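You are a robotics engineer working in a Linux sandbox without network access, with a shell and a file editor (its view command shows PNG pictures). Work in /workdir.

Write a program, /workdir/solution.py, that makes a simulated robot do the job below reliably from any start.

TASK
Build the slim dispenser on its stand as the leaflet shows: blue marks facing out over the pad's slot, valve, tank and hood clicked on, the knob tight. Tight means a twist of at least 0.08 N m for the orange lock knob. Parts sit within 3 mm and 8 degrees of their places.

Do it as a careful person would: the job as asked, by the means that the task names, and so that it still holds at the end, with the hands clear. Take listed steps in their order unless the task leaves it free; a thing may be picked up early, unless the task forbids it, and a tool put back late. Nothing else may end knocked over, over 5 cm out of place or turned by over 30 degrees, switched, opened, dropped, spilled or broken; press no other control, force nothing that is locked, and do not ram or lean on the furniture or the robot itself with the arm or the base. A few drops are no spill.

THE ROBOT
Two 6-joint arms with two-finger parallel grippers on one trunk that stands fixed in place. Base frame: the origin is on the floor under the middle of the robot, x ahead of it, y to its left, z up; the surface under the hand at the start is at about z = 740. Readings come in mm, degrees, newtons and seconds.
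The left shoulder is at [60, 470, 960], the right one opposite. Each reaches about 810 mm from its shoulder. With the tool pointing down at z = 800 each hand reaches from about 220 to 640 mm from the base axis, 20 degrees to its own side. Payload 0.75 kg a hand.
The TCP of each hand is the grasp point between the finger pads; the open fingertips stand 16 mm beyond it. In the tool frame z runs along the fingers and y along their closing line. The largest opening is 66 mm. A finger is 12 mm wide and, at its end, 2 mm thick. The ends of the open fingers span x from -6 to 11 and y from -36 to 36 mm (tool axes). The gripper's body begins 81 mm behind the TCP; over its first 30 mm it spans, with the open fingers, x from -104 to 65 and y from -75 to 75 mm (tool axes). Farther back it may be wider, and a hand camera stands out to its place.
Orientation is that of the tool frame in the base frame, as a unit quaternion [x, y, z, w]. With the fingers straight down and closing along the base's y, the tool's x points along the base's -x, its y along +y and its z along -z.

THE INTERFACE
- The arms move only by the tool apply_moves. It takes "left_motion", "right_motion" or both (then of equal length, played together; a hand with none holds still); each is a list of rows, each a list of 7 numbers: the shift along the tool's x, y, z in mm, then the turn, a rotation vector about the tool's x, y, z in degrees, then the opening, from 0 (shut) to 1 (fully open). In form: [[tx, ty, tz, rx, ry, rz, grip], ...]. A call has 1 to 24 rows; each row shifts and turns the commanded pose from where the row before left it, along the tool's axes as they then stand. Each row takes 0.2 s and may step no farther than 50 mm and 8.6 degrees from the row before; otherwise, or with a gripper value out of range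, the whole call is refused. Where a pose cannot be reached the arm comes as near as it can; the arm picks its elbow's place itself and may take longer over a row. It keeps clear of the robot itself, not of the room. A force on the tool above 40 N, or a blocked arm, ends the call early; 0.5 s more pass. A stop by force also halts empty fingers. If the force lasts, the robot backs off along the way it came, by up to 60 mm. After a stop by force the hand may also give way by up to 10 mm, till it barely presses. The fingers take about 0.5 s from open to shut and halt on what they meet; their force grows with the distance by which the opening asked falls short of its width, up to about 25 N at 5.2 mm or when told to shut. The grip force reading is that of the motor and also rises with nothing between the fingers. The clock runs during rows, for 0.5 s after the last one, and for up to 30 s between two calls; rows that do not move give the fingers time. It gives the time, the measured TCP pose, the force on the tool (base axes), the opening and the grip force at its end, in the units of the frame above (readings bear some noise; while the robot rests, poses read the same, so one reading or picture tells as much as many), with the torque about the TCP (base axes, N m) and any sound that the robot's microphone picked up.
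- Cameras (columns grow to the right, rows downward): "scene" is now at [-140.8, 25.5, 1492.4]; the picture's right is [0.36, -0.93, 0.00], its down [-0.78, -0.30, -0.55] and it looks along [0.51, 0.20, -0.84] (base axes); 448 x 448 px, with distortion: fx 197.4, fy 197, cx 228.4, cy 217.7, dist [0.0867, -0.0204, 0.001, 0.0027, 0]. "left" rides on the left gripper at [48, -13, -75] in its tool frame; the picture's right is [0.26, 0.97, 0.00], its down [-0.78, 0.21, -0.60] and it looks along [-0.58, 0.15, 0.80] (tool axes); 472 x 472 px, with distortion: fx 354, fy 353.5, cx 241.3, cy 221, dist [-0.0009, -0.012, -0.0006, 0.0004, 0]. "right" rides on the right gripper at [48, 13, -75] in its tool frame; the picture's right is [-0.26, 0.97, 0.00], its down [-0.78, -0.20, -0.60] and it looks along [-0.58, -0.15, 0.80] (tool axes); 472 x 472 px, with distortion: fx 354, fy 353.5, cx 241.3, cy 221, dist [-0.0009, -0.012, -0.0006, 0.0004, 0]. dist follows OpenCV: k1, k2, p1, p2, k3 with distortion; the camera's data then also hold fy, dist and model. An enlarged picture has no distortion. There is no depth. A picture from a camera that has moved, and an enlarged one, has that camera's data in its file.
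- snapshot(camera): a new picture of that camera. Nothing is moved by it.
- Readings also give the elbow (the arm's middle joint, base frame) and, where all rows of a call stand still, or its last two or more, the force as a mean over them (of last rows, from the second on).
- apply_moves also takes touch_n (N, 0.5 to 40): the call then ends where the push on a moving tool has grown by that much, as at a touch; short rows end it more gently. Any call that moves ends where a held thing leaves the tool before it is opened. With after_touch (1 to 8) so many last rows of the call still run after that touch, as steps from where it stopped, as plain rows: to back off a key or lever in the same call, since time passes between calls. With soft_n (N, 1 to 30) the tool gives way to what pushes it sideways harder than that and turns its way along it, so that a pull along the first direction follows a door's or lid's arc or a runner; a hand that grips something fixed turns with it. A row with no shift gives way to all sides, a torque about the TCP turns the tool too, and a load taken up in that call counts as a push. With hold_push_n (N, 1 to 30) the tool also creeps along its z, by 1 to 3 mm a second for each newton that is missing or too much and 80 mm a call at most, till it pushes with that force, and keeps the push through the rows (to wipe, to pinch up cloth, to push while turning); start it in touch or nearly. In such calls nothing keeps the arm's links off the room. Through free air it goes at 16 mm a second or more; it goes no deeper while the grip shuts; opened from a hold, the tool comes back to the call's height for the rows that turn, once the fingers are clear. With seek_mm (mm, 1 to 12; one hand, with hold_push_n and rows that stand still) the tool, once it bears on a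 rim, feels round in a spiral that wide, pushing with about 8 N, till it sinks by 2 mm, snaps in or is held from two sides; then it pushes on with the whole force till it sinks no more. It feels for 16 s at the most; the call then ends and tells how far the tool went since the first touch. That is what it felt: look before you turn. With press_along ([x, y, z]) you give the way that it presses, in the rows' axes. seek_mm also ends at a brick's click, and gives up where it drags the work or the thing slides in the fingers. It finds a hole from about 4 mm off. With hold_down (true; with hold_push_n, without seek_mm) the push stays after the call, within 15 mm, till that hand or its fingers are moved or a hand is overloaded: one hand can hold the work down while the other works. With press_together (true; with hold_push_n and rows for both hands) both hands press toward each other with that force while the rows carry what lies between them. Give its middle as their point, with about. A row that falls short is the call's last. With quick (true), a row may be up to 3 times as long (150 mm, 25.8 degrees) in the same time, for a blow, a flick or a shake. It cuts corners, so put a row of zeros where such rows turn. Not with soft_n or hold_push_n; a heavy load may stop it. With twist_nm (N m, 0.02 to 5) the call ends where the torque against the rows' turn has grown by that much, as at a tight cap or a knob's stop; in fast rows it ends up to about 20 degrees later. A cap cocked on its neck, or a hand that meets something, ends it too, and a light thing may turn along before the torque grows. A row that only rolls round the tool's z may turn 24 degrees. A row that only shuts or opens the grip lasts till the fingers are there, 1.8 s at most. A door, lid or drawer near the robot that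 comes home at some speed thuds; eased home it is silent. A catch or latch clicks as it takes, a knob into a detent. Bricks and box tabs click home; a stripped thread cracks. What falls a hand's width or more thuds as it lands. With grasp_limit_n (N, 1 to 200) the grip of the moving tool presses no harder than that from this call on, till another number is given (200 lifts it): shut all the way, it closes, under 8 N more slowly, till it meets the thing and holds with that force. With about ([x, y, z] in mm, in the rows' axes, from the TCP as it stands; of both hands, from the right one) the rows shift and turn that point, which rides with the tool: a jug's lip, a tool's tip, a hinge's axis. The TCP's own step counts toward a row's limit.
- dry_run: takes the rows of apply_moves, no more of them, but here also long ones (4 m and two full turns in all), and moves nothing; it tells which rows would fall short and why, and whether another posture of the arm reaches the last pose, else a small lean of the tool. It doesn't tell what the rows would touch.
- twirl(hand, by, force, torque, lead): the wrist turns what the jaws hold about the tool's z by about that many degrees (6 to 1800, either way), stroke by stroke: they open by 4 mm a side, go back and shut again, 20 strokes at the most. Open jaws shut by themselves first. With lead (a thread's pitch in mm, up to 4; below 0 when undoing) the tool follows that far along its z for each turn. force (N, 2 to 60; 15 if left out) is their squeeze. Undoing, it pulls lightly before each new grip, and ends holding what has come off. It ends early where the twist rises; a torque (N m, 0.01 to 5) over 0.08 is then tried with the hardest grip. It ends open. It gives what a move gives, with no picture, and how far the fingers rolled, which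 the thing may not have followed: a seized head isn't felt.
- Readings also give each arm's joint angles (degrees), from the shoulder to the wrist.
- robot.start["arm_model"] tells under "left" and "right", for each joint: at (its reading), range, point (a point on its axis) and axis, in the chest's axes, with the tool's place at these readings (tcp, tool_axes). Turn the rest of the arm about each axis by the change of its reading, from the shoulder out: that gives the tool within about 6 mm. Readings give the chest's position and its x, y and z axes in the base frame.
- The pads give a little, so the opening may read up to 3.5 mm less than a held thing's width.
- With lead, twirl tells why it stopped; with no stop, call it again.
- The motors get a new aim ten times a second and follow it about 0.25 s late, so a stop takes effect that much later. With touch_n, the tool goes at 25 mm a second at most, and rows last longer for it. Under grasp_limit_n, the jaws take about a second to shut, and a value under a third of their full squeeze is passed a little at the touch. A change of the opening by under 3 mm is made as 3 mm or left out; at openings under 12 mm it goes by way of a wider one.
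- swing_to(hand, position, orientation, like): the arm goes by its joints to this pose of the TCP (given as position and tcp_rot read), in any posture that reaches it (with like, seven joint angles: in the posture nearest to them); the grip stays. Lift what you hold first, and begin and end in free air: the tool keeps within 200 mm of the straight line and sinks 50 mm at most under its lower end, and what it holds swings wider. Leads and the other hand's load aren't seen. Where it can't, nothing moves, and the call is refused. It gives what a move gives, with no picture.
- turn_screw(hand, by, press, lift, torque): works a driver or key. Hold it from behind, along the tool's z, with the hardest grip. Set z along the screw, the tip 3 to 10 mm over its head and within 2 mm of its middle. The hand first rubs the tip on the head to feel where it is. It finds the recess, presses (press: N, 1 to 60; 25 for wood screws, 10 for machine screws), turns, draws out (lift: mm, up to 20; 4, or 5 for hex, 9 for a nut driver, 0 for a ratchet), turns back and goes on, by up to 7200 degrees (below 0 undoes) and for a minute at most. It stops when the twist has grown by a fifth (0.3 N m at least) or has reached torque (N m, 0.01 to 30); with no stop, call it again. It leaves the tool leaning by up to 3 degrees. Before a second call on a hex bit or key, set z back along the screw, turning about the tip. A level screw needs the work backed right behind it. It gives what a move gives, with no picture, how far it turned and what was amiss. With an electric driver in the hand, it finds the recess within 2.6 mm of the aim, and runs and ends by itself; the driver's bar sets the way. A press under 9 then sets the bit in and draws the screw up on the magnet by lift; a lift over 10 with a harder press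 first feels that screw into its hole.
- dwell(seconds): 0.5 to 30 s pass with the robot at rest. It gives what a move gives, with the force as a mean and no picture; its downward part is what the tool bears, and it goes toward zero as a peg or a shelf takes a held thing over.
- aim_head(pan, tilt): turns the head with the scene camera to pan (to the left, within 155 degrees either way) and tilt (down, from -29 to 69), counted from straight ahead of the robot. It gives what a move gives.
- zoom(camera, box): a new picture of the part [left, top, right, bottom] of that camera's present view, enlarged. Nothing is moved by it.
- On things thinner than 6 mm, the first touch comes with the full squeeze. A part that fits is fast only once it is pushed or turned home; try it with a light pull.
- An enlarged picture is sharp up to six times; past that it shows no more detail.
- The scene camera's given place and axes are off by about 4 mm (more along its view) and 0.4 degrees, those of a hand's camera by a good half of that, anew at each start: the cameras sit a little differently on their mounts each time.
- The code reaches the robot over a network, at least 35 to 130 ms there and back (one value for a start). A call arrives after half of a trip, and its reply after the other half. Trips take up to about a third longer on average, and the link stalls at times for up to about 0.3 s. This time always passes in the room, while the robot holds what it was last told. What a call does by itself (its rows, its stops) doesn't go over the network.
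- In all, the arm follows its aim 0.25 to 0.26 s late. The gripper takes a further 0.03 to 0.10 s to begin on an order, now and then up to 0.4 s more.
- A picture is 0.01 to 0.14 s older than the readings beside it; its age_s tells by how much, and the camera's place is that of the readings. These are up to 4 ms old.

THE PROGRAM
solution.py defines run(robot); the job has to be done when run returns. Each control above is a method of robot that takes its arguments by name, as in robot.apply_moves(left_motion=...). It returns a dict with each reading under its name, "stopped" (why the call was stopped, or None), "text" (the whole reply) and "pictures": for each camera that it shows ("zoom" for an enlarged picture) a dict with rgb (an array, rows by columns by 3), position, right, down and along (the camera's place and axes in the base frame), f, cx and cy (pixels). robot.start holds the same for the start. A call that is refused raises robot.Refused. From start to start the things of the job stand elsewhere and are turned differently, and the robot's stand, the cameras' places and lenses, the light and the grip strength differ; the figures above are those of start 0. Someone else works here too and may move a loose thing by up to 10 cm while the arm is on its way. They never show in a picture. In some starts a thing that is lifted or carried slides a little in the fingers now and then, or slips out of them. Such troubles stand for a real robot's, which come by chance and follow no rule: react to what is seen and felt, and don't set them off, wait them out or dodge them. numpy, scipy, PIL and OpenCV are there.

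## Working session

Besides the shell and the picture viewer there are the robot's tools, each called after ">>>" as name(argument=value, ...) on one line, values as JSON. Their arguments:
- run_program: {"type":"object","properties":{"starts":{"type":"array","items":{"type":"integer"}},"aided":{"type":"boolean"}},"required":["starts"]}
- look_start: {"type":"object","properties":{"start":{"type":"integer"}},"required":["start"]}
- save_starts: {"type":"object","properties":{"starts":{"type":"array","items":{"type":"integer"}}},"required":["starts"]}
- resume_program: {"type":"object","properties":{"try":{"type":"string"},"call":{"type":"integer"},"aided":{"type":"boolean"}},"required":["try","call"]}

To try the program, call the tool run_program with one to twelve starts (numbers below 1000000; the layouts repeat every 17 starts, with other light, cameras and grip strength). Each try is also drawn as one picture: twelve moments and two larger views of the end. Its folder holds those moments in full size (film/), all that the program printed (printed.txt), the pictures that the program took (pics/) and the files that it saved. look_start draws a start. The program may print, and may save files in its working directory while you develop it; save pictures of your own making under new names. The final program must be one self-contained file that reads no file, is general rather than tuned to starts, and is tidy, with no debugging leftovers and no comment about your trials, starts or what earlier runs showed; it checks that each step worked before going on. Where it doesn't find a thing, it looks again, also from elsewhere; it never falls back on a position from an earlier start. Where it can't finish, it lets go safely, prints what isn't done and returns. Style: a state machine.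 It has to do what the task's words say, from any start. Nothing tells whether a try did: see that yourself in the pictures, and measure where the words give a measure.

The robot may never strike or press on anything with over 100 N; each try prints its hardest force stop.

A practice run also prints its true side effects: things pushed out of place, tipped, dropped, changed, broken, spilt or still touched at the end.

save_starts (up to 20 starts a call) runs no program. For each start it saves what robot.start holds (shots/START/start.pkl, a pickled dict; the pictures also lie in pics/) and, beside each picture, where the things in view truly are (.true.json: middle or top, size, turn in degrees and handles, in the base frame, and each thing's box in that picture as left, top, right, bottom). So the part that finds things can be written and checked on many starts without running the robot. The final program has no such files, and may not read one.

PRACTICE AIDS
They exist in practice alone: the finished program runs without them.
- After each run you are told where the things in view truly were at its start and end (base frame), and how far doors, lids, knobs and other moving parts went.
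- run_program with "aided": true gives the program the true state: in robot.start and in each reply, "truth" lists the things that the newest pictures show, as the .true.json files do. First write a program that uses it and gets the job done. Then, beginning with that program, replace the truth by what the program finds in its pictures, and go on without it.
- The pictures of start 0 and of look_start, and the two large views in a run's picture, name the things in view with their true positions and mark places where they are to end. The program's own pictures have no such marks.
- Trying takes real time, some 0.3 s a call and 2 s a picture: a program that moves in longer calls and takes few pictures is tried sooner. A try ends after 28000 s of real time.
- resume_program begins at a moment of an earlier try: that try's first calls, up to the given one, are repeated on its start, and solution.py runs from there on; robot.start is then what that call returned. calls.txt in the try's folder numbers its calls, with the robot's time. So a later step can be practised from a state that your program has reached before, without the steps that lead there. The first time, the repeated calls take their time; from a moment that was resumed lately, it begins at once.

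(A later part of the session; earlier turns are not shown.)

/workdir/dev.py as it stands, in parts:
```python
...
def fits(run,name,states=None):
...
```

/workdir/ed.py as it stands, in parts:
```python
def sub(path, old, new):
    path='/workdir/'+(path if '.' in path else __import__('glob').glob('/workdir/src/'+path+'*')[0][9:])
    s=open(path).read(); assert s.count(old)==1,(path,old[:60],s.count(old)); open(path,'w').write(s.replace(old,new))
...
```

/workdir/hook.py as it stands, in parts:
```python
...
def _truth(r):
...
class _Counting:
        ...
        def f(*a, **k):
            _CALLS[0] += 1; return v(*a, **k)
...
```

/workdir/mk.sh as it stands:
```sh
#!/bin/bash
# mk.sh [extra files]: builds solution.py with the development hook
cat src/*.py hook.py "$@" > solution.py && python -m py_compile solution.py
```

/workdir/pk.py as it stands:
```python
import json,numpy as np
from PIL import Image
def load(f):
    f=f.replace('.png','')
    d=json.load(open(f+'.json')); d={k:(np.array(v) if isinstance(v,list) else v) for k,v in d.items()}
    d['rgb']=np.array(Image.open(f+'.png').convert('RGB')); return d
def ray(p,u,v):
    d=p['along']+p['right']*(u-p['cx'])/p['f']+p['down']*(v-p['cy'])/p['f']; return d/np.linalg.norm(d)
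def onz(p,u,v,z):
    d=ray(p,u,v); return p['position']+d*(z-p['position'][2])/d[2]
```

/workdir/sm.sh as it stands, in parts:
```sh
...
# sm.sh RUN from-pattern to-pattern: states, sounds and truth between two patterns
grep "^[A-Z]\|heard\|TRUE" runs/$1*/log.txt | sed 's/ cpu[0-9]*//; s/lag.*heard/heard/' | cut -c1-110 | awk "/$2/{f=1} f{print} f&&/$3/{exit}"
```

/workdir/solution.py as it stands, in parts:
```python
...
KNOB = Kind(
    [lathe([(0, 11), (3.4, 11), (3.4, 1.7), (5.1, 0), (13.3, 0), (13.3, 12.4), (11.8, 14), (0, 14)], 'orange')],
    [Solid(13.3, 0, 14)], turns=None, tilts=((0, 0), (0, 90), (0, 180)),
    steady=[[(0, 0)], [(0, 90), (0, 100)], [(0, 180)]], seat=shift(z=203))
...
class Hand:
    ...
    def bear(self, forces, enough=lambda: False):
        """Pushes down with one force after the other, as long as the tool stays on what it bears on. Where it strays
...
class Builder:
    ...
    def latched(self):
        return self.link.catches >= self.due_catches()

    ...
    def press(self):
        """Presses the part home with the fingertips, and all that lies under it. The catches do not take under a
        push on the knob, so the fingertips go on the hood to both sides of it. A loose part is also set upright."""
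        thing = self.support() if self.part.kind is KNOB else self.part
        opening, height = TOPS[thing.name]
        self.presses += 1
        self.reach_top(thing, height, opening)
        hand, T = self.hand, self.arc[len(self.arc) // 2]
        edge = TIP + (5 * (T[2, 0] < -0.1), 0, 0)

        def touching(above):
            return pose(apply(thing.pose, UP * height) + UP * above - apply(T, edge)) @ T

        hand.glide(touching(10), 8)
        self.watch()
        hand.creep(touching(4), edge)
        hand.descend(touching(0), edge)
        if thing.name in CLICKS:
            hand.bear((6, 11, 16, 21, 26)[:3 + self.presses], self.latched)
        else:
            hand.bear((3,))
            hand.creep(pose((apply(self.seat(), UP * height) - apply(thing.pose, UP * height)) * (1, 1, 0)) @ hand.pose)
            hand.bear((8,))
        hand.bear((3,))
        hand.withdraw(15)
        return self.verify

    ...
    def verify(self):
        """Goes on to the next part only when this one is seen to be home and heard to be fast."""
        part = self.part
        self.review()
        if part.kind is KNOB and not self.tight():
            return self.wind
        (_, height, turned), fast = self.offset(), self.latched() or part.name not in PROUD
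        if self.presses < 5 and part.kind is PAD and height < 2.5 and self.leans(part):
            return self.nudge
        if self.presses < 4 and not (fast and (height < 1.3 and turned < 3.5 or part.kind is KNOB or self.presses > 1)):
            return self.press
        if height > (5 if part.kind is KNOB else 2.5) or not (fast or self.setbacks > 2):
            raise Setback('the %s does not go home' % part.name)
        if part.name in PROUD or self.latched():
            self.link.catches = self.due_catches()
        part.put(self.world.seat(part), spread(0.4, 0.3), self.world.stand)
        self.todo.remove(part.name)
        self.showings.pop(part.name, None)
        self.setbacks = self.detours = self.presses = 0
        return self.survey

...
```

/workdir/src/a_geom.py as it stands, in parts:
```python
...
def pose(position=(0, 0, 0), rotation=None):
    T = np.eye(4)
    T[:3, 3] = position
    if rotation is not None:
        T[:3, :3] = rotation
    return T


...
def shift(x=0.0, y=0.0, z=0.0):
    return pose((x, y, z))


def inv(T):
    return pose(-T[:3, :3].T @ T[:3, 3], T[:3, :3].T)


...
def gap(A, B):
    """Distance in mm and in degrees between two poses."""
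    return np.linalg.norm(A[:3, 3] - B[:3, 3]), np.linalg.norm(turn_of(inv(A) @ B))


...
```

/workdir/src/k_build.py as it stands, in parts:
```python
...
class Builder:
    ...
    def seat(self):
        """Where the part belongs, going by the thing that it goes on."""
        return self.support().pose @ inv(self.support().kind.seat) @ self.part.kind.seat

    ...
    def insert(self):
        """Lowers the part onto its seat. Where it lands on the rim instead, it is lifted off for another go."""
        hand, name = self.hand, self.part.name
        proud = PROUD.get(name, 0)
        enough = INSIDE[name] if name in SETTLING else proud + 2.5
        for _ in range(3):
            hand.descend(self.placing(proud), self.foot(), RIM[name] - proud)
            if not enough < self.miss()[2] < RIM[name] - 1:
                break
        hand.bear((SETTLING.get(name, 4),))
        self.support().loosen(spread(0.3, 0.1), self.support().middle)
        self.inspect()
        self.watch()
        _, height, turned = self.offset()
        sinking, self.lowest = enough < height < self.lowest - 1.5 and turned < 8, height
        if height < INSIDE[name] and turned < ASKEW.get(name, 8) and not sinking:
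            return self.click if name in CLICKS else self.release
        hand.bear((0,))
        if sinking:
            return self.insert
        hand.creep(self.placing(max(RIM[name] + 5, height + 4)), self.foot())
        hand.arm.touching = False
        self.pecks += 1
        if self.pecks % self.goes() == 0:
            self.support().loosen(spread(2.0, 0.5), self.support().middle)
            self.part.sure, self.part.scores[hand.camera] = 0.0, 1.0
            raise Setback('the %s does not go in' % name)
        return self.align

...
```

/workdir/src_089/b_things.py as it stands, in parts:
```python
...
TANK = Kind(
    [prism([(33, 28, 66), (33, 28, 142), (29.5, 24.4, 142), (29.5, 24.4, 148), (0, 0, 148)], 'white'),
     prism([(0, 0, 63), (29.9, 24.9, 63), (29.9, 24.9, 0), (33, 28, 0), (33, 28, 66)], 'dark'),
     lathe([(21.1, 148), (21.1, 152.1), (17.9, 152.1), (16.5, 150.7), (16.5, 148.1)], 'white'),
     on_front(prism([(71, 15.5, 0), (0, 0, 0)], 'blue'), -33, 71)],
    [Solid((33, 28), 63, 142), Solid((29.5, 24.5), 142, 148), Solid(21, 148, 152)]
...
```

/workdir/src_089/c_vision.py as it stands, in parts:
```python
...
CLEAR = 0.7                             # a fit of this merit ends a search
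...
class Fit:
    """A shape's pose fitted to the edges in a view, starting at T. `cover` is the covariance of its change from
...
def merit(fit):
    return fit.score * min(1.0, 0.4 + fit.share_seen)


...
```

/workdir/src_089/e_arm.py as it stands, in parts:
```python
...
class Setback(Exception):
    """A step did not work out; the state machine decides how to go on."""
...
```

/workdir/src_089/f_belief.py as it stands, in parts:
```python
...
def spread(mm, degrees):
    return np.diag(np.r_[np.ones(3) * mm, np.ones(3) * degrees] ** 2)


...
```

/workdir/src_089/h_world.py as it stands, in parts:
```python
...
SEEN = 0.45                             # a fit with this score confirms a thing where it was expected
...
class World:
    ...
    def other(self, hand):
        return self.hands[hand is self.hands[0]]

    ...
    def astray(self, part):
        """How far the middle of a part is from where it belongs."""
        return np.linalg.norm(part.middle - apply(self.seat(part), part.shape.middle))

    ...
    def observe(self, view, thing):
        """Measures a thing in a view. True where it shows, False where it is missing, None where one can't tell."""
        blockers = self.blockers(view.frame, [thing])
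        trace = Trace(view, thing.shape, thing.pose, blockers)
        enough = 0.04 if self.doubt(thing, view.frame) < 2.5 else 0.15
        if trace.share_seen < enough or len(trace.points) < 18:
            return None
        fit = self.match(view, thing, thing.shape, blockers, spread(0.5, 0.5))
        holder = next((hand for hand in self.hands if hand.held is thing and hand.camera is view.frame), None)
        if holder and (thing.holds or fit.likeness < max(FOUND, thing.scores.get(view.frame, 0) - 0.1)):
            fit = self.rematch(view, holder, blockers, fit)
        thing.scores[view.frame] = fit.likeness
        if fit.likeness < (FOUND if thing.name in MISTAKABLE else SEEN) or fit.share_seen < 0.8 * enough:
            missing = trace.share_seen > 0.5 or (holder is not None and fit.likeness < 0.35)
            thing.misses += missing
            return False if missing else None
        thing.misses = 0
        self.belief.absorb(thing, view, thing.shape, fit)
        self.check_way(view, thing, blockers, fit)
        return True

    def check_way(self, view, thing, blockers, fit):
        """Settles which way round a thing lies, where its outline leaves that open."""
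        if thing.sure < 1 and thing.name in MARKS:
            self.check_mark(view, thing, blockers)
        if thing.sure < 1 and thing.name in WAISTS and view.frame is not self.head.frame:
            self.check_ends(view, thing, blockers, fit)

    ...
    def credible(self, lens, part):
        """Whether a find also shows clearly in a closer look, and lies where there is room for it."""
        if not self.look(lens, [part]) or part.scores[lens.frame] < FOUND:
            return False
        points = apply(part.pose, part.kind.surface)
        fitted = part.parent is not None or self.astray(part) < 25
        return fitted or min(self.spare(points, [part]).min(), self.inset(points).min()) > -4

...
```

```bash
cd /workdir; sed -n 1,12p dev.py; cat > t94.py <<'E'
from dev import *
import glob, time, sys
rows=[]
for run in sorted(glob.glob('runs/091_*'))+sorted(glob.glob('runs/088_*')):
    for v,T in fits(run[5:],'tank',('approach','grasp')):
        t0=time.time()
        f0=Fit(v,TANK.shape,T,spread(1,1),blockers=v.blockers,reaches=(4,2))
        if v.like<SEEN or f0.score>0.75: continue
        starts=[T@shift(z=mm) for mm in range(-100,101,10) if abs(mm)>15]
        fs=[Fit(v,TANK.shape,S,spread(5,2),blockers=v.blockers) for S in starts]
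        b=max(fs,key=lambda f:f.score); b2=max(fs,key=merit)
        rows.append((b.score-f0.score,run[5:],v.n,round(v.like,2),round(f0.score,2),round(f0.share_seen,2),round(b.score,2),round(b.share_seen,2),round(merit(b2)-merit(f0),2),np.round((inv(T)@b.pose)[2,3]),round(time.time()-t0,1)))
rows.sort(reverse=True); print(len(rows))
for r in rows[:16]: print(*[round(x,2) if isinstance(x,float) else x for x in r])
E
time python t94.py
```

```text
"""development helpers: loads all src files into one namespace"""
import glob,json,pickle,sys,os
import numpy as np
from PIL import Image
for _f in sorted(glob.glob('/workdir/'+os.environ.get('SRC','src')+'/*.py')): exec(compile(open(_f).read(),_f,'exec'))
from pk import load
def draw(view,items,scale=1.5,rot=True,gain=1.0,crop=None):
    im=np.clip(255*(view.rgb/255.)**(1/gain),0,255).astype(np.uint8)
    im=cv2.resize(im,None,fx=scale,fy=scale,interpolation=cv2.INTER_CUBIC)
    for k,(shape,T) in enumerate(items):
        t=Trace(view,shape,T,[it for j,it in enumerate(items) if j!=k],4.0)
        for u,v in (t.uv+0.5)*scale-0.5:
162
0.36131454 088_start175 330 0.83 0.31 0.44 0.67 0.5 0.34 81.0 0.5
0.35984495 088_start175 402 0.84 0.3 0.44 0.66 0.51 0.35 81.0 0.5
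0.32817423 091_start193 132 0.46 0.44 0.46 0.76 0.71 0.39 42.0 0.6
0.32565454 088_start175 366 0.81 0.33 0.45 0.65 0.51 0.32 81.0 0.5
0.27835768 091_start193 136 0.59 0.47 0.47 0.75 0.57 0.32 81.0 0.6
0.275768 091_start193 135 0.57 0.47 0.48 0.74 0.71 0.33 81.0 0.5
0.25953564 088_start175 152 0.84 0.46 0.16 0.72 0.09 0.09 29.0 0.4
0.24455619 088_start175 364 0.76 0.39 0.44 0.63 0.49 0.23 81.0 0.4
0.23957157 091_start193 137 0.59 0.51 0.46 0.75 0.55 0.27 80.0 0.5
0.23615992 088_start175 329 0.86 0.39 0.45 0.63 0.5 0.23 81.0 0.4
0.22765702 088_start175 401 0.87 0.4 0.44 0.63 0.5 0.23 81.0 0.5
0.20236167 088_start175 365 0.88 0.47 0.45 0.67 0.49 0.2 81.0 0.4
0.19995093 091_start193 138 0.59 0.53 0.46 0.73 0.56 0.24 80.0 0.6
0.06505719 091_start197 118 0.72 0.35 1.0 0.42 0.21 -0.1 100.0 0.8
0.04570377 091_start197 119 0.73 0.34 0.93 0.38 0.21 -0.1 100.0 0.7
0.045262635 088_start175 328 0.76 0.59 0.45 0.63 0.5 0.07 81.0 0.5
real	1m51.488s
user	1m47.463s
sys	0m0.833s
```

```bash
cd /workdir; cat > t94.py <<'E'
from dev import *
import glob, time, sys
rows=[]; likes=[]
for run in sorted(glob.glob('runs/091_*'))+sorted(glob.glob('runs/088_*'))+sorted(glob.glob('runs/083_*')):
    for v,T in fits(run[5:],'tank',('approach','grasp')):
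        t0=time.time(); likes.append(v.like)
        if v.like<SEEN or v.like>0.72: continue
        f0=Fit(v,TANK.shape,T,spread(1,1),blockers=v.blockers,reaches=(4,2))
        starts=[T@shift(z=mm) for mm in range(-100,101,10) if abs(mm)>15]
        fs=[Fit(v,TANK.shape,S,spread(5,2),blockers=v.blockers) for S in starts]
        fs=[f for f in fs if f.share_seen>0.6*f0.share_seen]
        b=max(fs,key=lambda f:f.likeness)
        rows.append((b.likeness-v.like,run[5:],v.n,round(v.like,2),round(f0.score,2),round(f0.share_seen,2),'|',round(b.likeness,2),round(b.score,2),round(b.share_seen,2),np.round((inv(T)@b.pose)[2,3]),round(time.time()-t0,1)))
rows.sort(reverse=True); print(len(rows),len(likes),np.percentile(likes,[2,5,10,25,50]))
for r in rows[:14]: print(*[round(float(x),2) if not isinstance(x,(str,int)) else x for x in r])
E
time python t94.py
```

```text
121 373 [0.58 0.59 0.63 0.7  0.76]
0.31 091_start193 132 0.46 0.44 0.46 | 0.76 0.76 0.71 42.0 0.5
0.18 091_start193 135 0.57 0.47 0.48 | 0.74 0.74 0.71 81.0 0.5
0.17 091_start193 136 0.59 0.47 0.47 | 0.75 0.75 0.57 81.0 0.5
0.16 091_start193 137 0.59 0.51 0.46 | 0.75 0.75 0.55 80.0 0.5
0.14 091_start193 138 0.59 0.53 0.46 | 0.73 0.73 0.56 80.0 0.5
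-0.01 083_start163 80 0.58 0.6 0.87 | 0.57 0.53 0.69 68.0 0.5
-0.04 088_start175 327 0.67 0.66 0.51 | 0.63 0.53 0.51 82.0 0.4
-0.08 091_start200 84 0.65 0.66 0.86 | 0.58 0.49 0.77 99.0 0.7
-0.09 083_start163 81 0.7 0.7 0.68 | 0.61 0.56 0.53 60.0 0.4
-0.1 091_start197 92 0.71 0.71 0.67 | 0.61 0.61 0.51 72.0 0.6
-0.1 091_start200 85 0.7 0.7 0.7 | 0.6 0.54 0.64 71.0 0.6
-0.11 091_start201 89 0.59 0.49 0.67 | 0.48 0.34 0.42 30.0 0.7
-0.11 083_start163 82 0.61 0.58 0.64 | 0.5 0.38 0.5 69.0 0.4
-0.12 083_start163 83 0.67 0.55 0.58 | 0.55 0.33 0.51 77.0 0.4
real	1m21.273s
user	1m19.968s
sys	0m0.852s
```

```bash
cd /workdir; cp -r src src_091; cat ed.py; cat > e1.py <<'E'
from ed import sub
sub('h', """            return False if missing else None
        thing.misses = 0
""", """            return False if missing else None
        if thing.kind is TANK and abs(thing.pose[2, 2]) < 0.3 and self.moved_along(view, thing, blockers, fit):
            return False
        thing.misses = 0
""")
sub('h', """    def check_way(self, view, thing, blockers, fit):
""", '''    def moved_along(self, view, thing, blockers, fit):
        """Whether a long thing fits clearly better farther along its length, for its sides look the same there."""
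        starts = [fit.pose @ shift(z=way * mm) for mm in range(20, 101, 10) for way in (1, -1)] * (fit.likeness < CLEAR)
        others = [Fit(view, thing.shape, T, spread(5.0, 2.0), blockers=blockers) for T in starts]
        return any(other.likeness > fit.likeness + 0.1 and other.share_seen > 0.6 * fit.share_seen for other in others)

    def check_way(self, view, thing, blockers, fit):
''')
sub('h', """        fitted = part.parent is not None or self.astray(part) < 25
""", """        fitted = part.parent is not None or min(self.astray(part), gap(part.pose, self.seat(part))[0]) < 25
""")
sub('k', """        sinking, self.lowest = enough < height < self.lowest - 1.5 and turned < 8, height
""", """        if height < -7:
            self.unseen = 2
            raise Setback('the %s does not sit in the fingers as it seems' % name)
        sinking, self.lowest = enough < height < self.lowest - 1.5 and turned < 8, height
""")
E
python e1.py; diff -r src src_091 | grep -c '^<'
sed -i "s/('approach','grasp')/('lift','carry','set_down','scout')/; s/if v.like<SEEN or v.like>0.72: continue/if v.like<SEEN or v.like>0.70 or abs(T[2,2])>0.3: continue/" t94.py; time python t94.py
```

```text
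def sub(path, old, new):
    path='/workdir/'+(path if '.' in path else __import__('glob').glob('/workdir/src/'+path+'*')[0][9:])
    s=open(path).read(); assert s.count(old)==1,(path,old[:60],s.count(old)); open(path,'w').write(s.replace(old,new))
def cut(path, start, end, new):
    """replaces from start up to (not including) end"""
    path='/workdir/'+(path if '.' in path else __import__('glob').glob('/workdir/src/'+path+'*')[0][9:])
    s=open(path).read(); assert s.count(start)==1,(path,start,s.count(start)); i=s.index(start); j=s.index(end,i+1) if end else len(s); open(path,'w').write(s[:i]+new+s[j:])
12
29 641 [0.27 0.39 0.59 0.67 0.74]
0.17 091_start193 139 0.58 0.52 0.46 | 0.74 0.74 0.55 80.0 0.6
0.16 091_start193 140 0.58 0.52 0.47 | 0.73 0.73 0.57 80.0 0.6
-0.16 091_start200 90 0.59 0.61 0.42 | 0.43 0.34 0.26 -60.0 0.3
-0.18 091_start200 89 0.61 0.59 0.46 | 0.42 0.42 0.28 -100.0 0.3
-0.19 091_start197 102 0.53 0.53 0.45 | 0.34 0.34 0.32 21.0 0.4
-0.26 091_start197 97 0.61 0.62 0.45 | 0.35 0.35 0.28 20.0 0.4
-0.3 091_start196 78 0.69 0.69 0.59 | 0.39 0.15 0.4 90.0 0.5
-0.31 088_start179 81 0.69 0.69 0.55 | 0.38 0.35 0.41 29.0 0.4
-0.31 083_start163 93 0.6 0.6 0.38 | 0.29 0.29 0.39 22.0 0.3
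-0.32 091_start197 96 0.65 0.65 0.46 | 0.33 0.33 0.4 -90.0 0.4
-0.34 088_start179 80 0.7 0.71 0.54 | 0.36 0.1 0.4 90.0 0.8
-0.34 083_start163 94 0.63 0.64 0.49 | 0.29 0.29 0.39 20.0 0.4
-0.35 091_start193 108 0.63 0.63 0.44 | 0.28 0.28 0.41 -20.0 0.5
-0.35 083_start163 94 0.64 0.64 0.39 | 0.29 0.29 0.39 20.0 0.3
real	0m33.710s
user	0m31.124s
sys	0m0.990s
```

```bash
cd /workdir; ls runs/091_start193/ck | grep -v '^r' | awk -F_ '$1>=360 && $1<=460' | tr '\n' ' '; cat > x7.py <<'E'
RESUME=[('091_start193',375),('091_start193',447),('091_start193',405)]
def main(b): b.run()
E
./mk.sh x7.py
```

```text
0367_recover_tank.pkl 0368_survey_tank.pkl 0375_approach_tank.pkl 0375_plan_tank.pkl 0391_carry_tank.pkl 0405_align_tank.pkl 0427_insert_tank.pkl 0444_verify_tank.pkl 0447_recover_tank.pkl 0447_survey_tank.pkl 0456_scout_tank.pkl 
```

>>> resume_program(try="091_start193", call=447, aided=true)

```text
start 193: the program ran to its end; ended at 1523 s after 565 calls; force stops 0; side effects: none; picture: runs/092_start193/film.png
truly, at the start (base frame, mm): white nozzle middle [253.0, 210.0, 760.0], turned -94.0 degrees; blue pump middle [325.0, -100.0, 784.0], turned -90.0 degrees; grey push pad middle [435.0, -55.0, 775.0], turned -90.0 degrees; yellow strainer middle [500.0, 16.0, 758.0], turned 102.0 degrees; red valve middle [325.0, -150.0, 776.0], turned -90.0 degrees; dispenser tank body middle [282.0, 368.0, 768.0], turned 73.0 degrees; tank hood middle [336.0, 216.0, 757.0], turned -122.0 degrees; orange lock knob middle [321.0, 37.0, 747.0], turned -151.0 degrees; dispenser leaflet middle [639.0, 90.0, 873.0], turned -90.0 degrees
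truly, at the end (base frame, mm): grey push pad middle [379.0, 90.0, 807.0], turned -90.0 degrees; yellow strainer middle [420.0, 91.0, 919.0], turned 66.0 degrees; dispenser tank body middle [420.0, 90.0, 852.0], turned -91.0 degrees; tank hood middle [420.0, 90.0, 935.0], turned 89.0 degrees; orange lock knob middle [420.0, 90.0, 950.0], turned -139.0 degrees; blue cartridge middle [400.0, 570.0, 772.0], turned -90.0 degrees; chrome push cap middle [440.0, 740.0, 861.0], turned -90.0 degrees
truly, parts that move: light switch rocker turns from -7 (shut) to 7 (open) degrees: 7 at the start, 7 to 7 on the way, 7 at the end
The dispenser is built.
catches 3 twists [0.03, 0.01, 0.08, 0.11, 0.18, 0.16] strokes 11 8
```

>>> resume_program(try="091_start193", call=375, aided=true)

```text
start 193: the program ran to its end; ended at 1561 s after 699 calls; force stops 0; side effects: none; picture: runs/093_start193/film.png
truly, at the start (base frame, mm): white nozzle middle [253.0, 210.0, 760.0], turned -94.0 degrees; blue pump middle [325.0, -100.0, 784.0], turned -90.0 degrees; grey push pad middle [435.0, -55.0, 775.0], turned -90.0 degrees; yellow strainer middle [500.0, 16.0, 758.0], turned 102.0 degrees; red valve middle [325.0, -150.0, 776.0], turned -90.0 degrees; dispenser tank body middle [282.0, 368.0, 768.0], turned 73.0 degrees; tank hood middle [336.0, 216.0, 757.0], turned -122.0 degrees; orange lock knob middle [321.0, 37.0, 747.0], turned -151.0 degrees; dispenser leaflet middle [639.0, 90.0, 873.0], turned -90.0 degrees
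truly, at the end (base frame, mm): grey push pad middle [379.0, 90.0, 807.0], turned -90.0 degrees; yellow strainer middle [420.0, 91.0, 919.0], turned 86.0 degrees; dispenser tank body middle [420.0, 90.0, 852.0], turned -91.0 degrees; tank hood middle [420.0, 90.0, 935.0], turned 89.0 degrees; orange lock knob middle [420.0, 90.0, 950.0], turned 180.0 degrees; blue cartridge middle [400.0, 570.0, 772.0], turned -90.0 degrees; chrome push cap middle [440.0, 740.0, 861.0], turned -90.0 degrees
truly, parts that move: light switch rocker turns from -7 (shut) to 7 (open) degrees: 7 at the start, 7 to 7 on the way, 7 at the end
The dispenser is built.
catches 3 twists [0.08, 0.08, 0.13, 0.13, 0.16, 0.15] strokes 11 10
SETBACKS | approach:the tank is not where it was | verify:the knob does not go home | verify:the knob does not go home | verify:the knob does not go home
```

```bash
cd /workdir; grep "^[A-Z]\|heard\|TRUE" runs/093_start193/log.txt | sed 's/ cpu[0-9]*//; s/lag.*heard/heard/' | cut -c1-130 | awk '/APPROACH hood/{f=1} f{print}' | grep -v "^RUN_DOWN\|^GRASP\|^LIFT\|^CARRY" | head -120
```

```text
APPROACH hood left 56 15 1.2 seat #594
   TRUE  hood(348, 235, 792, 0, -116)
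   TRUE  hood(421, 93, 984, 0, 91)
ALIGN hood left 56.3 15 0.6 seat #615
   TRUE  hood(422, 93, 984, 0, 91)
   TRUE  hood(418, 87, 970, 6, 90)
   TRUE  hood(415, 86, 959, 6, 89)
   TRUE  hood(415, 86, 956, 6, 89)
   TRUE  hood(415, 86, 955, 6, 89)
   TRUE  hood(415, 87, 951, 6, 89)
   TRUE  hood(416, 86, 952, 6, 90)
   TRUE  hood(416, 86, 949, 6, 90)
HOOK #642
INSERT hood [0.8 3.5 0.1] 2 #649
   TRUE  hood(421, 90, 937, 3, 90)
CLICK hood [0.4 2.2 3.3] 2 #656
  t916 l4 at[411.6  93.9 936.7] heard: snap 
RELEASE hood [ 1.1 -0.1  3.3] 3 #659
VERIFY hood [ 1.1 -0.1  3.3] 3 #661
   TRUE  hood(420, 90, 935, 0, 90)
SURVEY #664
PLAN #673
APPROACH knob left 26.6 35 0.1 seat #673
   TRUE  knob(324, 35, 782, 0, -151)
   TRUE  knob(418, 91, 989, 0, -180)
   TRUE  knob(418, 91, 988, 0, -180)
ALIGN knob left 27.5 35 0.1 seat #693
   TRUE  knob(418, 91, 987, 1, -179)
   TRUE  knob(420, 89, 977, 0, -180)
   TRUE  knob(420, 90, 969, 0, -180)
   TRUE  knob(419, 90, 963, 0, -180)
   TRUE  knob(420, 90, 963, 0, -180)
INSERT knob [ 0.7 10.1  0.5] 3 #706
  t981 l4 at[416.5  98.6 967.3] heard: pop 
   TRUE  knob(420, 90, 956, 0, -180)
RELEASE knob [0.1 5.7 0.2] 2 #715
VERIFY knob [0.1 5.7 0.2] 2 #717
WIND #719
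  t1008 l1 at[419.4  94.6 972. ] heard: pop 
   TRUE  body(420, 90, 853, 0, -91) hood(420, 90, 936, 0, 89) knob(420, 90, 957, 0, 8)
   TRUE  knob(420, 90, 957, 0, -170)
   TRUE  knob(420, 90, 956, 0, 15)
   TRUE  knob(420, 90, 956, 0, -162)
   TRUE  knob(420, 90, 955, 0, 21)
   TRUE  knob(420, 90, 955, 0, -153)
   TRUE  knob(420, 90, 954, 0, 33)
   TRUE  knob(420, 90, 954, 0, -146)
   TRUE  knob(420, 90, 953, 0, 34)
   TRUE  knob(420, 90, 953, 0, -146)
TIGHTEN [0.5 2.3 1.1] None [] #822
   TRUE  knob(420, 90, 952, 0, 34)
TIGHTEN [0.8 2.7 0.5] 0.04790336957171054 [] #830
TIGHTEN [1.1 2.2 1.2] 0.04790336957171054 [0.02] #839
   TRUE  knob(420, 90, 952, 0, -10)
TIGHTEN [1.2 2.1 1.6] 0.04790336957171054 [0.01] #848
   TRUE  knob(420, 90, 952, 0, -54)
TIGHTEN [1.2 1.8 1.7] 0.04790336957171054 [0.0] #855
   TRUE  knob(420, 90, 952, 0, -98)
TIGHTEN [1.2 1.7 1.7] 0.04790336957171054 [0.0] #864
   TRUE  knob(420, 90, 952, 0, -143)
TIGHTEN [1.2 1.6 1.8] 0.04790336957171054 [0.08] #873
   TRUE  knob(420, 90, 952, 0, -167)
TIGHTEN [1.2 1.5 1.8] 0.04790336957171054 [0.08] #882
   TRUE  knob(420, 90, 951, 0, -173)
TIGHTEN [1.2 1.6 1.9] 0.04790336957171054 [0.13] #891
   TRUE  knob(420, 90, 951, 0, 179)
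TIGHTEN [1.2 1.5 1.9] 0.04790336957171054 [0.13] #900
   TRUE  knob(420, 90, 951, 0, 180)
TIGHTEN [1.2 1.5 1.8] 0.04790336957171054 [0.16] #909
   TRUE  knob(420, 90, 951, 0, 179)
VERIFY knob [1.2 1.4 1.8] 1 #919
   TRUE  knob(420, 90, 951, 0, 180)
PRESS knob [1.8 3.5 1.9] 1 #920
  t1390 l4 at[421.6  90.2 960. ] heard: snap 
VERIFY knob [1.6 2.6 1.6] 2 #936
   TRUE  body(420, 90, 852, 0, -91) hood(420, 90, 935, 0, 89) knob(420, 90, 950, 0, 180)
PRESS knob [0.7 2.6 1.4] 2 #937
VERIFY knob [1.5 2.4 1.5] 2 #954
PRESS knob [1.2 2.8 1.9] 2 #955
VERIFY knob [1.1 2.  1.9] 2 #972
PRESS knob [1.2 2.5 2.1] 2 #973
VERIFY knob [1.5 2.3 1.8] 2 #991
SETBACK the knob does not go home
RECOVER #992
SURVEY #992
PLAN #999
PRESS knob [1.  1.4 1.5] 2 #999
VERIFY knob [1.1 1.7 1.8] 2 #1016
SETBACK the knob does not go home
RECOVER #1017
SURVEY #1017
PLAN #1024
PRESS knob [0.9 1.4 2. ] 2 #1024
VERIFY knob [0.9 1.7 1.6] 2 #1041
SETBACK the knob does not go home
RECOVER #1042
SURVEY #1042
PLAN #1049
PRESS knob [0.3 0.8 1.4] 2 #1049
VERIFY knob [0.5 1.4 1.1] 2 #1066
SURVEY #1067
```

```bash
cd /workdir; sed -n '/^class Link/,/^class /p' src/e_arm.py; awk '/^INSERT knob/{f=1} f{print} /t1012|t1013|t1014|t1015/{if(f)exit}' runs/093_start193/log.txt | cut -c1-170 | grep -v "True stand\|None stand" | head -70
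```

```text
class Link:
    """The robot with its newest reading. A catch snaps as it takes and pops as it lets go, which tells how many hold."""

    def __init__(self, robot):
        self.robot, self.reading, self.catches = robot, robot.start, 0
        self.gains = {camera: white_balance(picture['rgb']) for camera, picture in robot.start['pictures'].items()}

    def call(self, control, **arguments):
        self.reading = getattr(self.robot, control)(**arguments)
        for row in self.reading['text'].split('\n'):
            if row.startswith('heard'):
                self.catches += row.count('snap') - row.count('pop')
        return self.reading

    def snapshot(self, camera):
        return self.robot.snapshot(camera=camera)['pictures'][camera]

    def zoom(self, camera, box):
        picture = self.robot.zoom(camera=camera, box=[int(round(v)) for v in box])['pictures']['zoom']
        return dict(picture, rgb=np.minimum(picture['rgb'] * self.gains[camera] + 0.5, 255).astype(np.uint8))


class Arm:
INSERT knob [ 0.7 10.1  0.5] 3 cpu109 #706
  t976 l1 at[416.1  99.3 971.3] lag[ 0.2 -2.7 -2.   0.5  0.2  0.1] F[ 0.2 -0.3  0.2] w26.0    
  t977 l1 at[416.3  99.1 969.9] lag[ 0.2 -3.3 -1.7  0.4  0.1 -0. ] F[-0.1  0.8  1.5] w26.0    
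  t978 l1 at[416.3  98.9 967.4] lag[ 0.7 -3.6  0.3  0.2 -0.1  0. ] F[-1.7  2.4  0.7] w26.0    
  t978 l1 at[416.3  98.9 967.4] lag[ 1.2 -4.2 -0.1  0.2 -0.1  0. ] F[-1.9  1.9  1.8] w26.0    
  t979 l1 at[416.4  98.8 967.4] lag[ 1.5 -4.7 -0.6  0.2 -0.1  0. ] F[-3.6  5.1  2.3] w26.0    
  t981 l4 at[416.5  98.6 967.3] lag[ 0.7  1.9 -4.3  0.6  0.4  0.3] F[ 0.1 -0.4  6.3] w26.0    heard: pop 
   TRUE  knob(420, 90, 956, 0, -180)
      134 True knob s=0.84 p=0.99 v=0.96 d=[-1.1  0.4  0.6 -0.2 -0.6  0.7]  seat[ 0.1 -0.   5.7] [  0.    0.1 -33.8] inhand[-0.1  0.1  0.3] [-0.2 -0.4 -0.2]
      135 True knob s=0.82 p=0.99 v=0.96 d=[-0.5  0.1  0.2  0.   0.1 -0. ]  seat[-0.1 -0.   5.8] [  0.    0.1 -33.8] inhand[-0.   0.1  0.2] [-0.2 -0.4 -0.1]
      135 True hood s=0.94 p=1.00 v=0.40 d=[ 0.3 -0.1 -0.5 -0.3  0.5 -0.5]  seat[ 0.4 -0.   0.1] [ 0.2 -0.1 -0.3]
      136 True hood s=0.77 p=0.97 v=0.77 d=[-0.3  0.1  0.3  0.  -0.1 -0. ]  seat[0.2 0.  0.3] [ 0.2 -0.1 -0.3]
      136 True knob s=0.86 p=0.82 v=0.66 d=[ 0.5 -0.1  0.2 -0.2 -0.1 -0.2]  seat[ 0.1 -0.   6. ] [  0.   -0.1 -33.7] inhand[-0.2  0.1  0.4] [-0.1 -0.5 -0.2]
RELEASE knob [0.1 5.7 0.2] 2 cpu110 #715
  t983 l1 at[414.4  99.4 965. ] lag[ 2.8  1.1 -2.   0.7 -0.1  0.2] F[-0.1 -1.1  0.6] w39.8    
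  t986 l8 at[ 383.   114.4 1024.5] lag[-0.6 -1.2  6.1  0.  -0.5 -0.4] F[ 2.4 -2.   1. ] w39.8    
VERIFY knob [0.1 5.7 0.2] 2 cpu110 #717
      137 True hood s=0.95 p=1.00 v=0.47 d=[ 1.  -1.  -1.3  0.  -0.1  0.2]  seat[ 0.5 -0.2 -0. ] [ 0.2 -0.1 -0.2]
      137 True knob s=0.84 p=1.00 v=1.00 d=[-2.3  0.9  2.  -0.3 -0.3 -1.3]  seat[-1.   0.4  7. ] [ -0.1  -0.4 -34.6]
      138 True hood s=0.73 p=0.95 v=0.80 d=[-0.2  0.1  0.3 -0.1 -0.1 -0. ]  seat[ 0.4 -0.2  0.2] [ 0.2 -0.2 -0.2]
      138 True knob s=0.83 p=0.74 v=1.00 d=[ 1.4 -0.6 -1.2  0.2  0.2 -0.3]  seat[ 0.3 -0.   6. ] [ -0.   -0.3 -34.7]
WIND cpu111 #719
  t993 r22 at[ 285.3 -476.1 1050.4] lag[-0.9 -2.1  4.2 -2.  -0.1 -0.6] F[2.5 0.  1.6] w66.0    
  t994 l1 at[ 381.5  114.9 1024.1] lag[ 0.9 -1.7  6.5 -0.1 -0.8 -0.3] F[ 2.  -2.8 -0.4] w42.9    
  t996 l7 at[ 421.    90.3 1014. ] lag[ 3.5 -1.6  2.   0.3  0.  -0.3] F[-4.1  4.3 -1.6] w42.9    
      139 True hood s=0.96 p=0.97 v=0.77 d=[ 0.2  0.9  0.  -0.2 -0.  -0.2]  seat[ 0.4 -0.1  0.2] [ 0.1 -0.2 -0.2]
      139 True knob s=0.75 p=1.00 v=1.00 d=[-0.6  0.2  2.3 -0.1 -0.6  0.3]  seat[0.  0.  7.3] [ -0.   -0.8 -34.5]
  t999 l6 at[419.6  89.1 971.6] lag[ 0.4 -1.8 -3.   0.7  0.1 -0.6] F[ 0.3 -0.4  1. ] w42.9    
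RUN_DOWN knob [0.3 7.3 0.6] 2 cpu113 #724
  t1003 l19 at[418.1  92.  972.6] lag[ 2.8  1.6 10.3 -0.4 -0.8  0.7] F[ 2.6 -3.1  0.6] w42.9 M-0.05   
      140 True knob s=0.84 p=0.99 v=1.00 d=[ 0.2  0.2 -0.3  0.8 -0.4  0.3]  seat[-0.   0.1  7.5] [  0.6  -0.7 -34.2]
      140 True hood s=0.93 p=1.00 v=0.68 d=[ 0.3  0.1 -0.1  0.7  0.2 -0.3]  seat[ 0.2 -0.2  0.3] [ 0.2  0.  -0.2]
  t1005 l1 at[419.9  91.2 972.5] lag[ 3.3  2.6  6.2 -0.  -0.5  0.5] F[ 2.6 -2.6  0.8] w42.9 M-0.03   
  t1006 l1 at[420.9  93.1 972. ] lag[ 1.6  3.  10.  -0.1 -0.6  0.3] F[ 3.6 -3.1 -0.6] w42.9 M0.01   
  t1008 l1 at[419.4  94.6 972. ] lag[ 3.1  1.5 10.  -0.5 -0.9  0.2] F[-0.9  1.2  0. ] w26.4 M0.02 {'grasp_limit_n': 1.5}  heard: pop 
  t1013 l24 at[418.1  88.3 970.2] lag[ 0.2 -1.1 11.7 -1.  -1.2 -0.8] F[ 0.3 -0.3 -2.9] w26.6 M0.03   
```

```bash
cd /workdir; for r in runs/091_* runs/088_* runs/083_*; do echo -n "${r:5}: "; grep "^[A-Z]\|heard" $r/log.txt | awk '/^[A-Z]/{st=$1; if($1=="APPROACH")p=$2} /heard/{s=$0; sub(/.*heard: /,"",s); if (s ~ /pop|snap/) printf "%s/%s:%s ", substr(p,1,2), tolower(substr(st,1,4)), s}'; echo; done | sed 's/va\/clic:snap *//; s/ta\/clic:snap *//' | cut -c1-200
```

```text
091_start192: ho/inse:pop HOOD 1.51 0.98 5.39 -0.54 tilt[ 0.3 -0.4] ho/clic:snap, snap  kn/inse:pop  kn/pres:snap  
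091_start193: 
091_start194: st/rele:snap  ho/inse:pop HOOD -1.04 -0.11 2.17 0.29 tilt[ 0.  -0.3] ho/clic:snap, snap  kn/inse:pop, pop  kn/inse:snap  kn/rele:snap  kn/run_:pop  kn/pres:snap  
091_start195: ta/clic:pop  ta/rele:snap  ho/hook:pop HOOD -0.03 0.22 5.19 -0.63 tilt[ 4.1 -4.6] ho/hook:snap HOOD 0.32 -0.99 4.52 -0.32 tilt[-0.1 -0.1] ho/clic:snap  ho/clic:pop  ho/rele:snap  kn/run_
091_start196: ho/hook:pop HOOD 1.70 -0.61 3.98 -0.56 tilt[-3.4  4.5] ho/hook:snap HOOD 0.94 0.15 1.74 0.02 tilt[-0.2  0.1] ho/clic:snap  kn/run_:pop  kn/pres:snap  
091_start197: ho/inse:pop HOOD 1.21 -2.22 1.95 -0.36 tilt[-0.4  0.6] ho/clic:snap, snap  ho/clic:pop  ho/rele:snap  kn/inse:pop  kn/pres:snap  
091_start198: pa/carr:pop  ho/clic:snap, snap  kn/inse:pop  kn/inse:snap  kn/inse:pop  kn/pres:snap  
091_start199: va/pres:snap  pa/carr:pop  ho/clic:snap, snap  kn/inse:pop  kn/pres:snap  
091_start200: ho/clic:snap  kn/inse:pop  kn/inse:snap  kn/inse:pop  kn/pres:snap  
091_start201: ho/clic:snap  kn/run_:pop  kn/pres:snap  
091_start202: ho/hook:pop HOOD 1.27 0.19 3.26 0.72 tilt[-4.6  5.1] ho/clic:snap, snap  kn/inse:pop  kn/pres:snap  
091_start203: st/rele:snap  ho/hook:pop HOOD 0.23 -0.82 5.38 0.38 tilt[-5.3  4.9] ho/hook:snap HOOD 0.07 -0.48 5.14 0.07 tilt[-0.3  0. ] ho/inse:pop HOOD 1.13 -0.98 3.06 0.07 tilt[-0.1  0. ] ho/clic:s
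088_start168: st/inse:pop  ho/clic:snap, snap  kn/inse:pop  kn/pres:snap  
088_start169: ho/clic:snap  kn/inse:pop  kn/pres:snap  
088_start170: ho/clic:snap  kn/inse:pop  kn/inse:snap  kn/run_:pop  kn/pres:snap  
088_start171: ta/clic:pop  ta/rele:snap  ho/clic:snap  kn/inse:pop  kn/pres:snap  
088_start172: ho/hook:pop HOOD 1.12 -0.15 5.48 0.11 tilt[-4.5  5. ] ho/hook:snap HOOD 0.44 0.19 4.68 -0.13 tilt[-0.2 -0. ] ho/clic:snap  kn/inse:pop  kn/pres:snap  
088_start173: ho/inse:pop HOOD 1.69 0.92 3.34 -0.00 tilt[-0.5 -0.1] ho/clic:snap, snap  ho/clic:pop  ho/rele:snap  kn/inse:pop  kn/inse:snap  kn/inse:pop  kn/pres:snap  
088_start174: ho/clic:snap  kn/run_:pop  kn/pres:snap  
088_start175: 
088_start176: ho/clic:snap  kn/inse:pop  kn/pres:snap  
088_start177: ho/clic:snap  kn/inse:pop  kn/pres:snap  
088_start178: ho/clic:snap  kn/run_:pop  kn/pres:snap  
088_start179: va/rele:pop  va/pres:snap  ho/inse:pop HOOD 0.23 -1.18 2.12 0.10 tilt[-0.4  0.1] ho/clic:snap, snap  ho/clic:pop  ho/rele:snap  kn/inse:pop, pop  kn/inse:snap  kn/rele:snap  kn/run_:pop 
083_start156: ho/clic:snap  kn/inse:pop  kn/pres:snap  
083_start157: ho/clic:snap  kn/inse:pop  kn/inse:snap  kn/run_:pop  kn/pres:snap  
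083_start158: ta/clic:pop  ta/pres:snap  ho/alig:pop HOOD -1.44 -0.69 11.40 -0.50 ho/inse:pop HOOD -5.18 0.78 8.35 -0.61 ho/clic:snap, snap  kn/run_:pop  kn/pres:snap  
083_start159: ho/clic:snap  kn/run_:pop  kn/pres:snap  
083_start160: st/inse:pop  ho/clic:snap, snap  kn/inse:pop  kn/inse:snap  kn/inse:pop  kn/pres:snap  
083_start161: ho/clic:snap  kn/inse:pop  kn/pres:snap  
083_start162: ho/clic:snap  kn/inse:pop  kn/pres:snap  
083_start163: ho/inse:pop HOOD 0.78 -1.88 3.01 0.98 ho/clic:snap, snap  kn/inse:pop  kn/inse:snap  kn/run_:pop  kn/pres:snap  
083_start164: ta/clic:pop  ta/rele:snap  ho/clic:snap  kn/inse:pop  kn/pres:snap  
083_start165: ta/clic:pop  ta/rele:snap  ho/clic:snap  kn/inse:pop  kn/inse:snap  kn/run_:pop  kn/pres:snap  
083_start166: ho/clic:snap  kn/inse:pop  kn/inse:snap  kn/inse:pop  kn/pres:snap  
083_start167: ho/inse:pop HOOD -0.53 -0.21 3.10 0.91 ho/clic:snap, snap  kn/inse:pop  kn/pres:snap  
```

```bash
cd /workdir; ls runs/093_start193 | grep -v "^v[0-9]"; sed -n '712,716p' runs/093_start193/calls.txt | cut -c1-250; grep -n "heard" runs/091_start194/log.txt runs/091_start203/log.txt | sed 's/lag.*heard/heard/' | cut -c1-120; grep "TRUE" runs/093_start193/log.txt | grep "valve\|body" | tail -12
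```

```text
calls.txt
ck
film
film.png
fits.pkl
log.txt
pics
printed.txt
solution.py
712 980.8 s apply_moves
713 980.9 s zoom
714 981.3 s zoom
715 981.9 s zoom
716 983.4 s apply_moves
runs/091_start194/log.txt:310:  t231 l4 at[466.5 142.8 847.2] heard: snap 
runs/091_start194/log.txt:472:  t354 r4 at[493.5 104.7 948.7] heard: snap 
runs/091_start194/log.txt:729:  t566 l1 at[468.4 137.1 948.3] heard: snap 
runs/091_start194/log.txt:850:  t634 l4 at[458.3 131.9 942.4] heard: pop HOOD -1.04 -0.11 2.17 0.29 tilt[ 0.  -0.3]
runs/091_start194/log.txt:864:  t639 l4 at[458.6 131.4 940.9] heard: snap, snap 
runs/091_start194/log.txt:960:  t704 l1 at[464.  131.8 974. ] heard: pop, pop 
runs/091_start194/log.txt:961:  t704 l1 at[464.3 131.7 973.9] heard: snap 
runs/091_start194/log.txt:973:  t709 l1 at[462.4 131.9 972.8] heard: snap 
runs/091_start194/log.txt:998:  t742 l24 at[470.5 130.3 969. ] heard: pop 
runs/091_start194/log.txt:1264:  t1079 l4 at[472.5 133.5 959. ] heard: snap 
runs/091_start203/log.txt:300:  t227 r4 at[469.6  35.9 846.4] heard: snap 
runs/091_start203/log.txt:449:  t325 r4 at[469.2  23.  932.3] heard: snap 
runs/091_start203/log.txt:671:  t482 l1 at[463.6  37.1 946.9] heard: snap 
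runs/091_start203/log.txt:786:  t543 l1 at[464.5  35.5 948. ] heard: pop HOOD 0.23 -0.82 5.38 0.38 tilt[-5.3  4.9]
runs/091_start203/log.txt:788:  t545 l4 at[466.8  34.9 948. ] heard: snap HOOD 0.07 -0.48 5.14 0.07 tilt[-0.3  0. ]
runs/091_start203/log.txt:793:  t548 l1 at[467.9  34.4 945.9] heard: pop HOOD 1.13 -0.98 3.06 0.07 tilt[-0.1  0. ]
runs/091_start203/log.txt:810:  t556 l4 at[467.3  35.4 942.9] heard: snap, snap 
runs/091_start203/log.txt:905:  t612 l1 at[462.9  35.8 971.6] heard: pop 
runs/091_start203/log.txt:1256:  t1012 l4 at[469.6  36.8 960.1] heard: snap 
   TRUE  body(372, 117, 919, 44, -127)
   TRUE  body(402, 102, 958, 18, -101)
   TRUE  body(420, 90, 947, 0, -91)
   TRUE  body(420, 91, 945, 0, -91)
   TRUE  body(422, 92, 934, 0, -90)
   TRUE  body(421, 88, 877, 0, -90)
   TRUE  body(419, 89, 871, 0, -90)
   TRUE  body(421, 91, 864, 0, -90)
   TRUE  body(420, 90, 853, 0, -90)
   TRUE  body(420, 90, 852, 0, -90)
   TRUE  body(420, 90, 853, 0, -91) hood(420, 90, 936, 0, 89) knob(420, 90, 957, 0, 8)
   TRUE  body(420, 90, 852, 0, -91) hood(420, 90, 935, 0, 89) knob(420, 90, 950, 0, 180)
```

```bash
cd /workdir; for s in 194 203; do grep "^\(INSERT\|RELEASE\|VERIFY\|CLICK\|PRESS\) \(tank\|pad\|strainer\)" runs/091_start$s/log.txt | sed 's/ cpu.*//' | tr '\n' ';'; echo; done; sed -n '712,731p' runs/091_start194/log.txt | cut -c1-150; grep -c ZOOM runs/09*/log.txt runs/08[38]*/log.txt | grep -v ":0"; grep -n "def _z" -A3 hook.py
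```

```text
INSERT tank [ 0.3 13.6  0.4] 1;CLICK tank [0.9 1.7 0.8] 1;RELEASE tank [2.  0.3 1.2] 2;VERIFY tank [2.  0.3 1.2] 2;INSERT pad [ 0.3 19.6  0.5] 2;INSERT pad [ 1.4 12.9  1.3] 2;RELEASE pad [ 0.2 -0.3  1.1] 2;VERIFY pad [ 0.2 -0.3  1.1] 2;VERIFY pad [0.4 0.6 5. ] 2;VERIFY pad [1.5 1.2 0.3] 2;INSERT strainer [ 0.3 30.6  0.8] 2;RELEASE strainer [1.  1.9 0.9] 2;VERIFY strainer [1.  1.9 0.9] 3;
INSERT tank [ 1.1 11.4  0.9] 1;INSERT tank [ 0.3 14.9  1.2] 1;CLICK tank [0.1 1.7 1.2] 1;RELEASE tank [ 3.9 -0.4  2.2] 2;VERIFY tank [ 3.9 -0.4  2.2] 2;INSERT pad [ 0.8 18.3  1.2] 2;INSERT pad [ 3.  14.3  2.8] 2;INSERT pad [ 1.8 12.8  2.9] 2;RELEASE pad [0.9 0.3 1.9] 2;VERIFY pad [0.9 0.3 1.9] 2;INSERT strainer [ 0.3 31.6  1. ] 2;RELEASE strainer [1.6 1.3 2.2] 2;VERIFY strainer [1.6 1.3 2.2] 3;
  t556 l1 at[467.1 138.4 963.1] lag[ 0.1  1.7 -4.2  0.2 -0.  -0.1] F[ 2.4 -1.4  1.7] w39.2    
  t557 l2 at[467.3 138.  960.4] lag[-0.1  2.1 -6.4  0.4 -0.1 -0.2] F[0.8 0.6 1.6] w39.2    
  t558 l2 at[467.3 137.8 955.8] lag[-0.1  2.3 -6.8  0.4 -0.1 -0.2] F[ 1.3 -0.4  2. ] w39.2    
  t559 l2 at[467.6 137.6 950.8] lag[-0.4  2.5 -6.8  0.4 -0.1 -0.2] F[ 0.5 -0.3  1.2] w39.2    
  t560 l2 at[467.6 137.5 946.6] lag[-0.4  2.6 -7.5  0.3  0.  -0.2] F[0.3 1.4 4.4] w39.2    
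  t561 l1 at[467.7 137.4 946.4] lag[-0.5  2.7 -9.3  0.5  0.1 -0.1] F[0.4 2.8 8.1] w39.2    
  t562 l1 at[467.8 137.4 946.3] lag[ -0.6   2.7 -11.    0.7   0.1  -0.2] F[-0.7  3.7 10.8] w39.2    
  t564 l4 at[468.  137.6 948.3] lag[ 3.6  1.9  0.9 -0.1 -0.7  0.2] F[-2.2  1.7  0.6] w39.2    
      159 True strainer s=0.77 p=1.00 v=0.83 d=[ 0.1 -0.3 -0.3 -0.1 -0.2  0.1]  seat[ 0.4 -0.9  2.7] [  -0.2   -0.4 -145.2] inhand[0.2 0.  0.2] [-0.1 
   TRUE  body(471, 140, 852, 1, -90)
      160 True strainer s=0.74 p=1.00 v=0.83 d=[-0.  -0.1 -0.1 -0.1  0.  -0.2]  seat[ 0.4 -1.   2.6] [  -0.3   -0.5 -145.3] inhand[0.1 0.  0.2] [-0.  
      160 True tank s=0.71 p=0.83 v=0.32 d=[-0.9  0.5  0.5  0.8  0.8  0.1]  seat[-0.3 -0.1  0.4] [ 0.   0.1 -0.3]
      160 None stand 
      161 True tank s=0.58 p=0.80 v=0.38 d=[ 0.8 -0.2 -0.1  0.4  0.3 -0. ]  seat[-0.2 -0.1  0.5] [ 0.1  0.2 -0.3]
      161 True strainer s=0.73 p=0.91 v=0.43 d=[ 0.1 -0.2  0.1 -0.   0.2 -0.1]  seat[ 0.9 -1.2  2.4] [  -0.2   -0.9 -145.4] inhand[0.1 0.  0.3] [ 0.  
      161 None stand 
RELEASE strainer [1.  1.9 0.9] 2 cpu163 #451
  t566 l1 at[468.4 137.1 948.3] lag[ 3.2  2.4  0.9  0.1 -0.7  0.2] F[-0.4  0.1 -0.3] w53.2    heard: snap 
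  t568 l7 at[ 465.5  160.1 1010. ] lag[ 5.5  6.5 14.2 -0.4 -1.7  1.2] F[-0.5  0.5 -1.8] w53.2    
VERIFY strainer [1.  1.9 0.9] 3 cpu163 #453
99:def _z(self, camera, box):
100-    _Z[0] += 1; r = self.robot.zoom(camera=camera, box=[int(round(v)) for v in box]); _truth(r); return r['pictures']['zoom']
101-Link.zoom = _z
102-_m4 = World.match
```

```bash
cd /workdir; cat > e1.py <<'E'
from ed import sub
sub('k', """            hand.bear((6, 11, 16, 21, 26)[:3 + self.presses], self.latched)
""", """            hand.bear((6, 11, 16, 21, 26)[:3 + self.presses], lambda: thing is self.part and self.latched())
""")
sub('k', """        if self.presses < 4 and not (fast and (height < 1.3 and turned < 3.5 or part.kind is KNOB or self.presses > 1)):
""", """        home = self.presses > 0 if part.kind is KNOB else self.presses > 1 or (height < 1.3 and turned < 3.5)
        if self.presses < 4 and not (fast and home):
""")
sub('k', '''        """Goes on to the next part only when this one is seen to be home and heard to be fast."""
''', '''        """Goes on to the next part only when this one is seen to be home and heard to be fast. Under the tight knob the
        stack is pressed in any case, since a catch may have let go unheard."""
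''')
sub('hook.py', """_truth(r); return r['pictures']['zoom']""", """_truth(r); p = r['pictures']['zoom']
    return dict(p, rgb=np.minimum(p['rgb'] * self.gains[camera] + 0.5, 255).astype(np.uint8))""")
E
python e1.py; cat src/*.py > solution.py; python -m py_compile solution.py; python tidy.py; wc solution.py; cp -r src src_094; cp solution.py solution_094.py; sed -n 1,22p solution.py
```

```text
once: []
lines 2745 longest [132, 132, 132, 132, 132] over 140: 0
2161         print('Not fitted: %s; %s.' % (', '.join(self.todo), self.trouble) if self.todo else 'The dispenser is built.')
  2745  17738 143079 solution.py
"""Builds the slim dispenser on its stand: nozzle, pump, valve, tank, pad, strainer, hood and knob, in this order.

Every thing has a shape, which is fitted to the edges and colours in the cameras' pictures. One belief holds the poses
of the things and the errors of the arms and cameras, so a part is steered by what is seen of it and of its seat.
Builder, at the end of the file, is the state machine. For each part it goes through

    survey, take_stock (scout), plan, approach (shove), grasp, lift, carry, align (hook), insert (click), release, verify

and by way of set_down where the part has to be taken anew, of press or nudge where it is not home, and of wind,
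run_down and tighten for the knob. Any setback leads to recover, and too many of them to let_go.
Lengths are in mm and angles in degrees.
"""
from functools import lru_cache
from itertools import groupby, product, takewhile

import cv2
import numpy as np
from scipy.spatial.transform import Rotation

# --------------------------------------------------------------------------- poses

UP = np.array([0.0, 0.0, 1.0])
```

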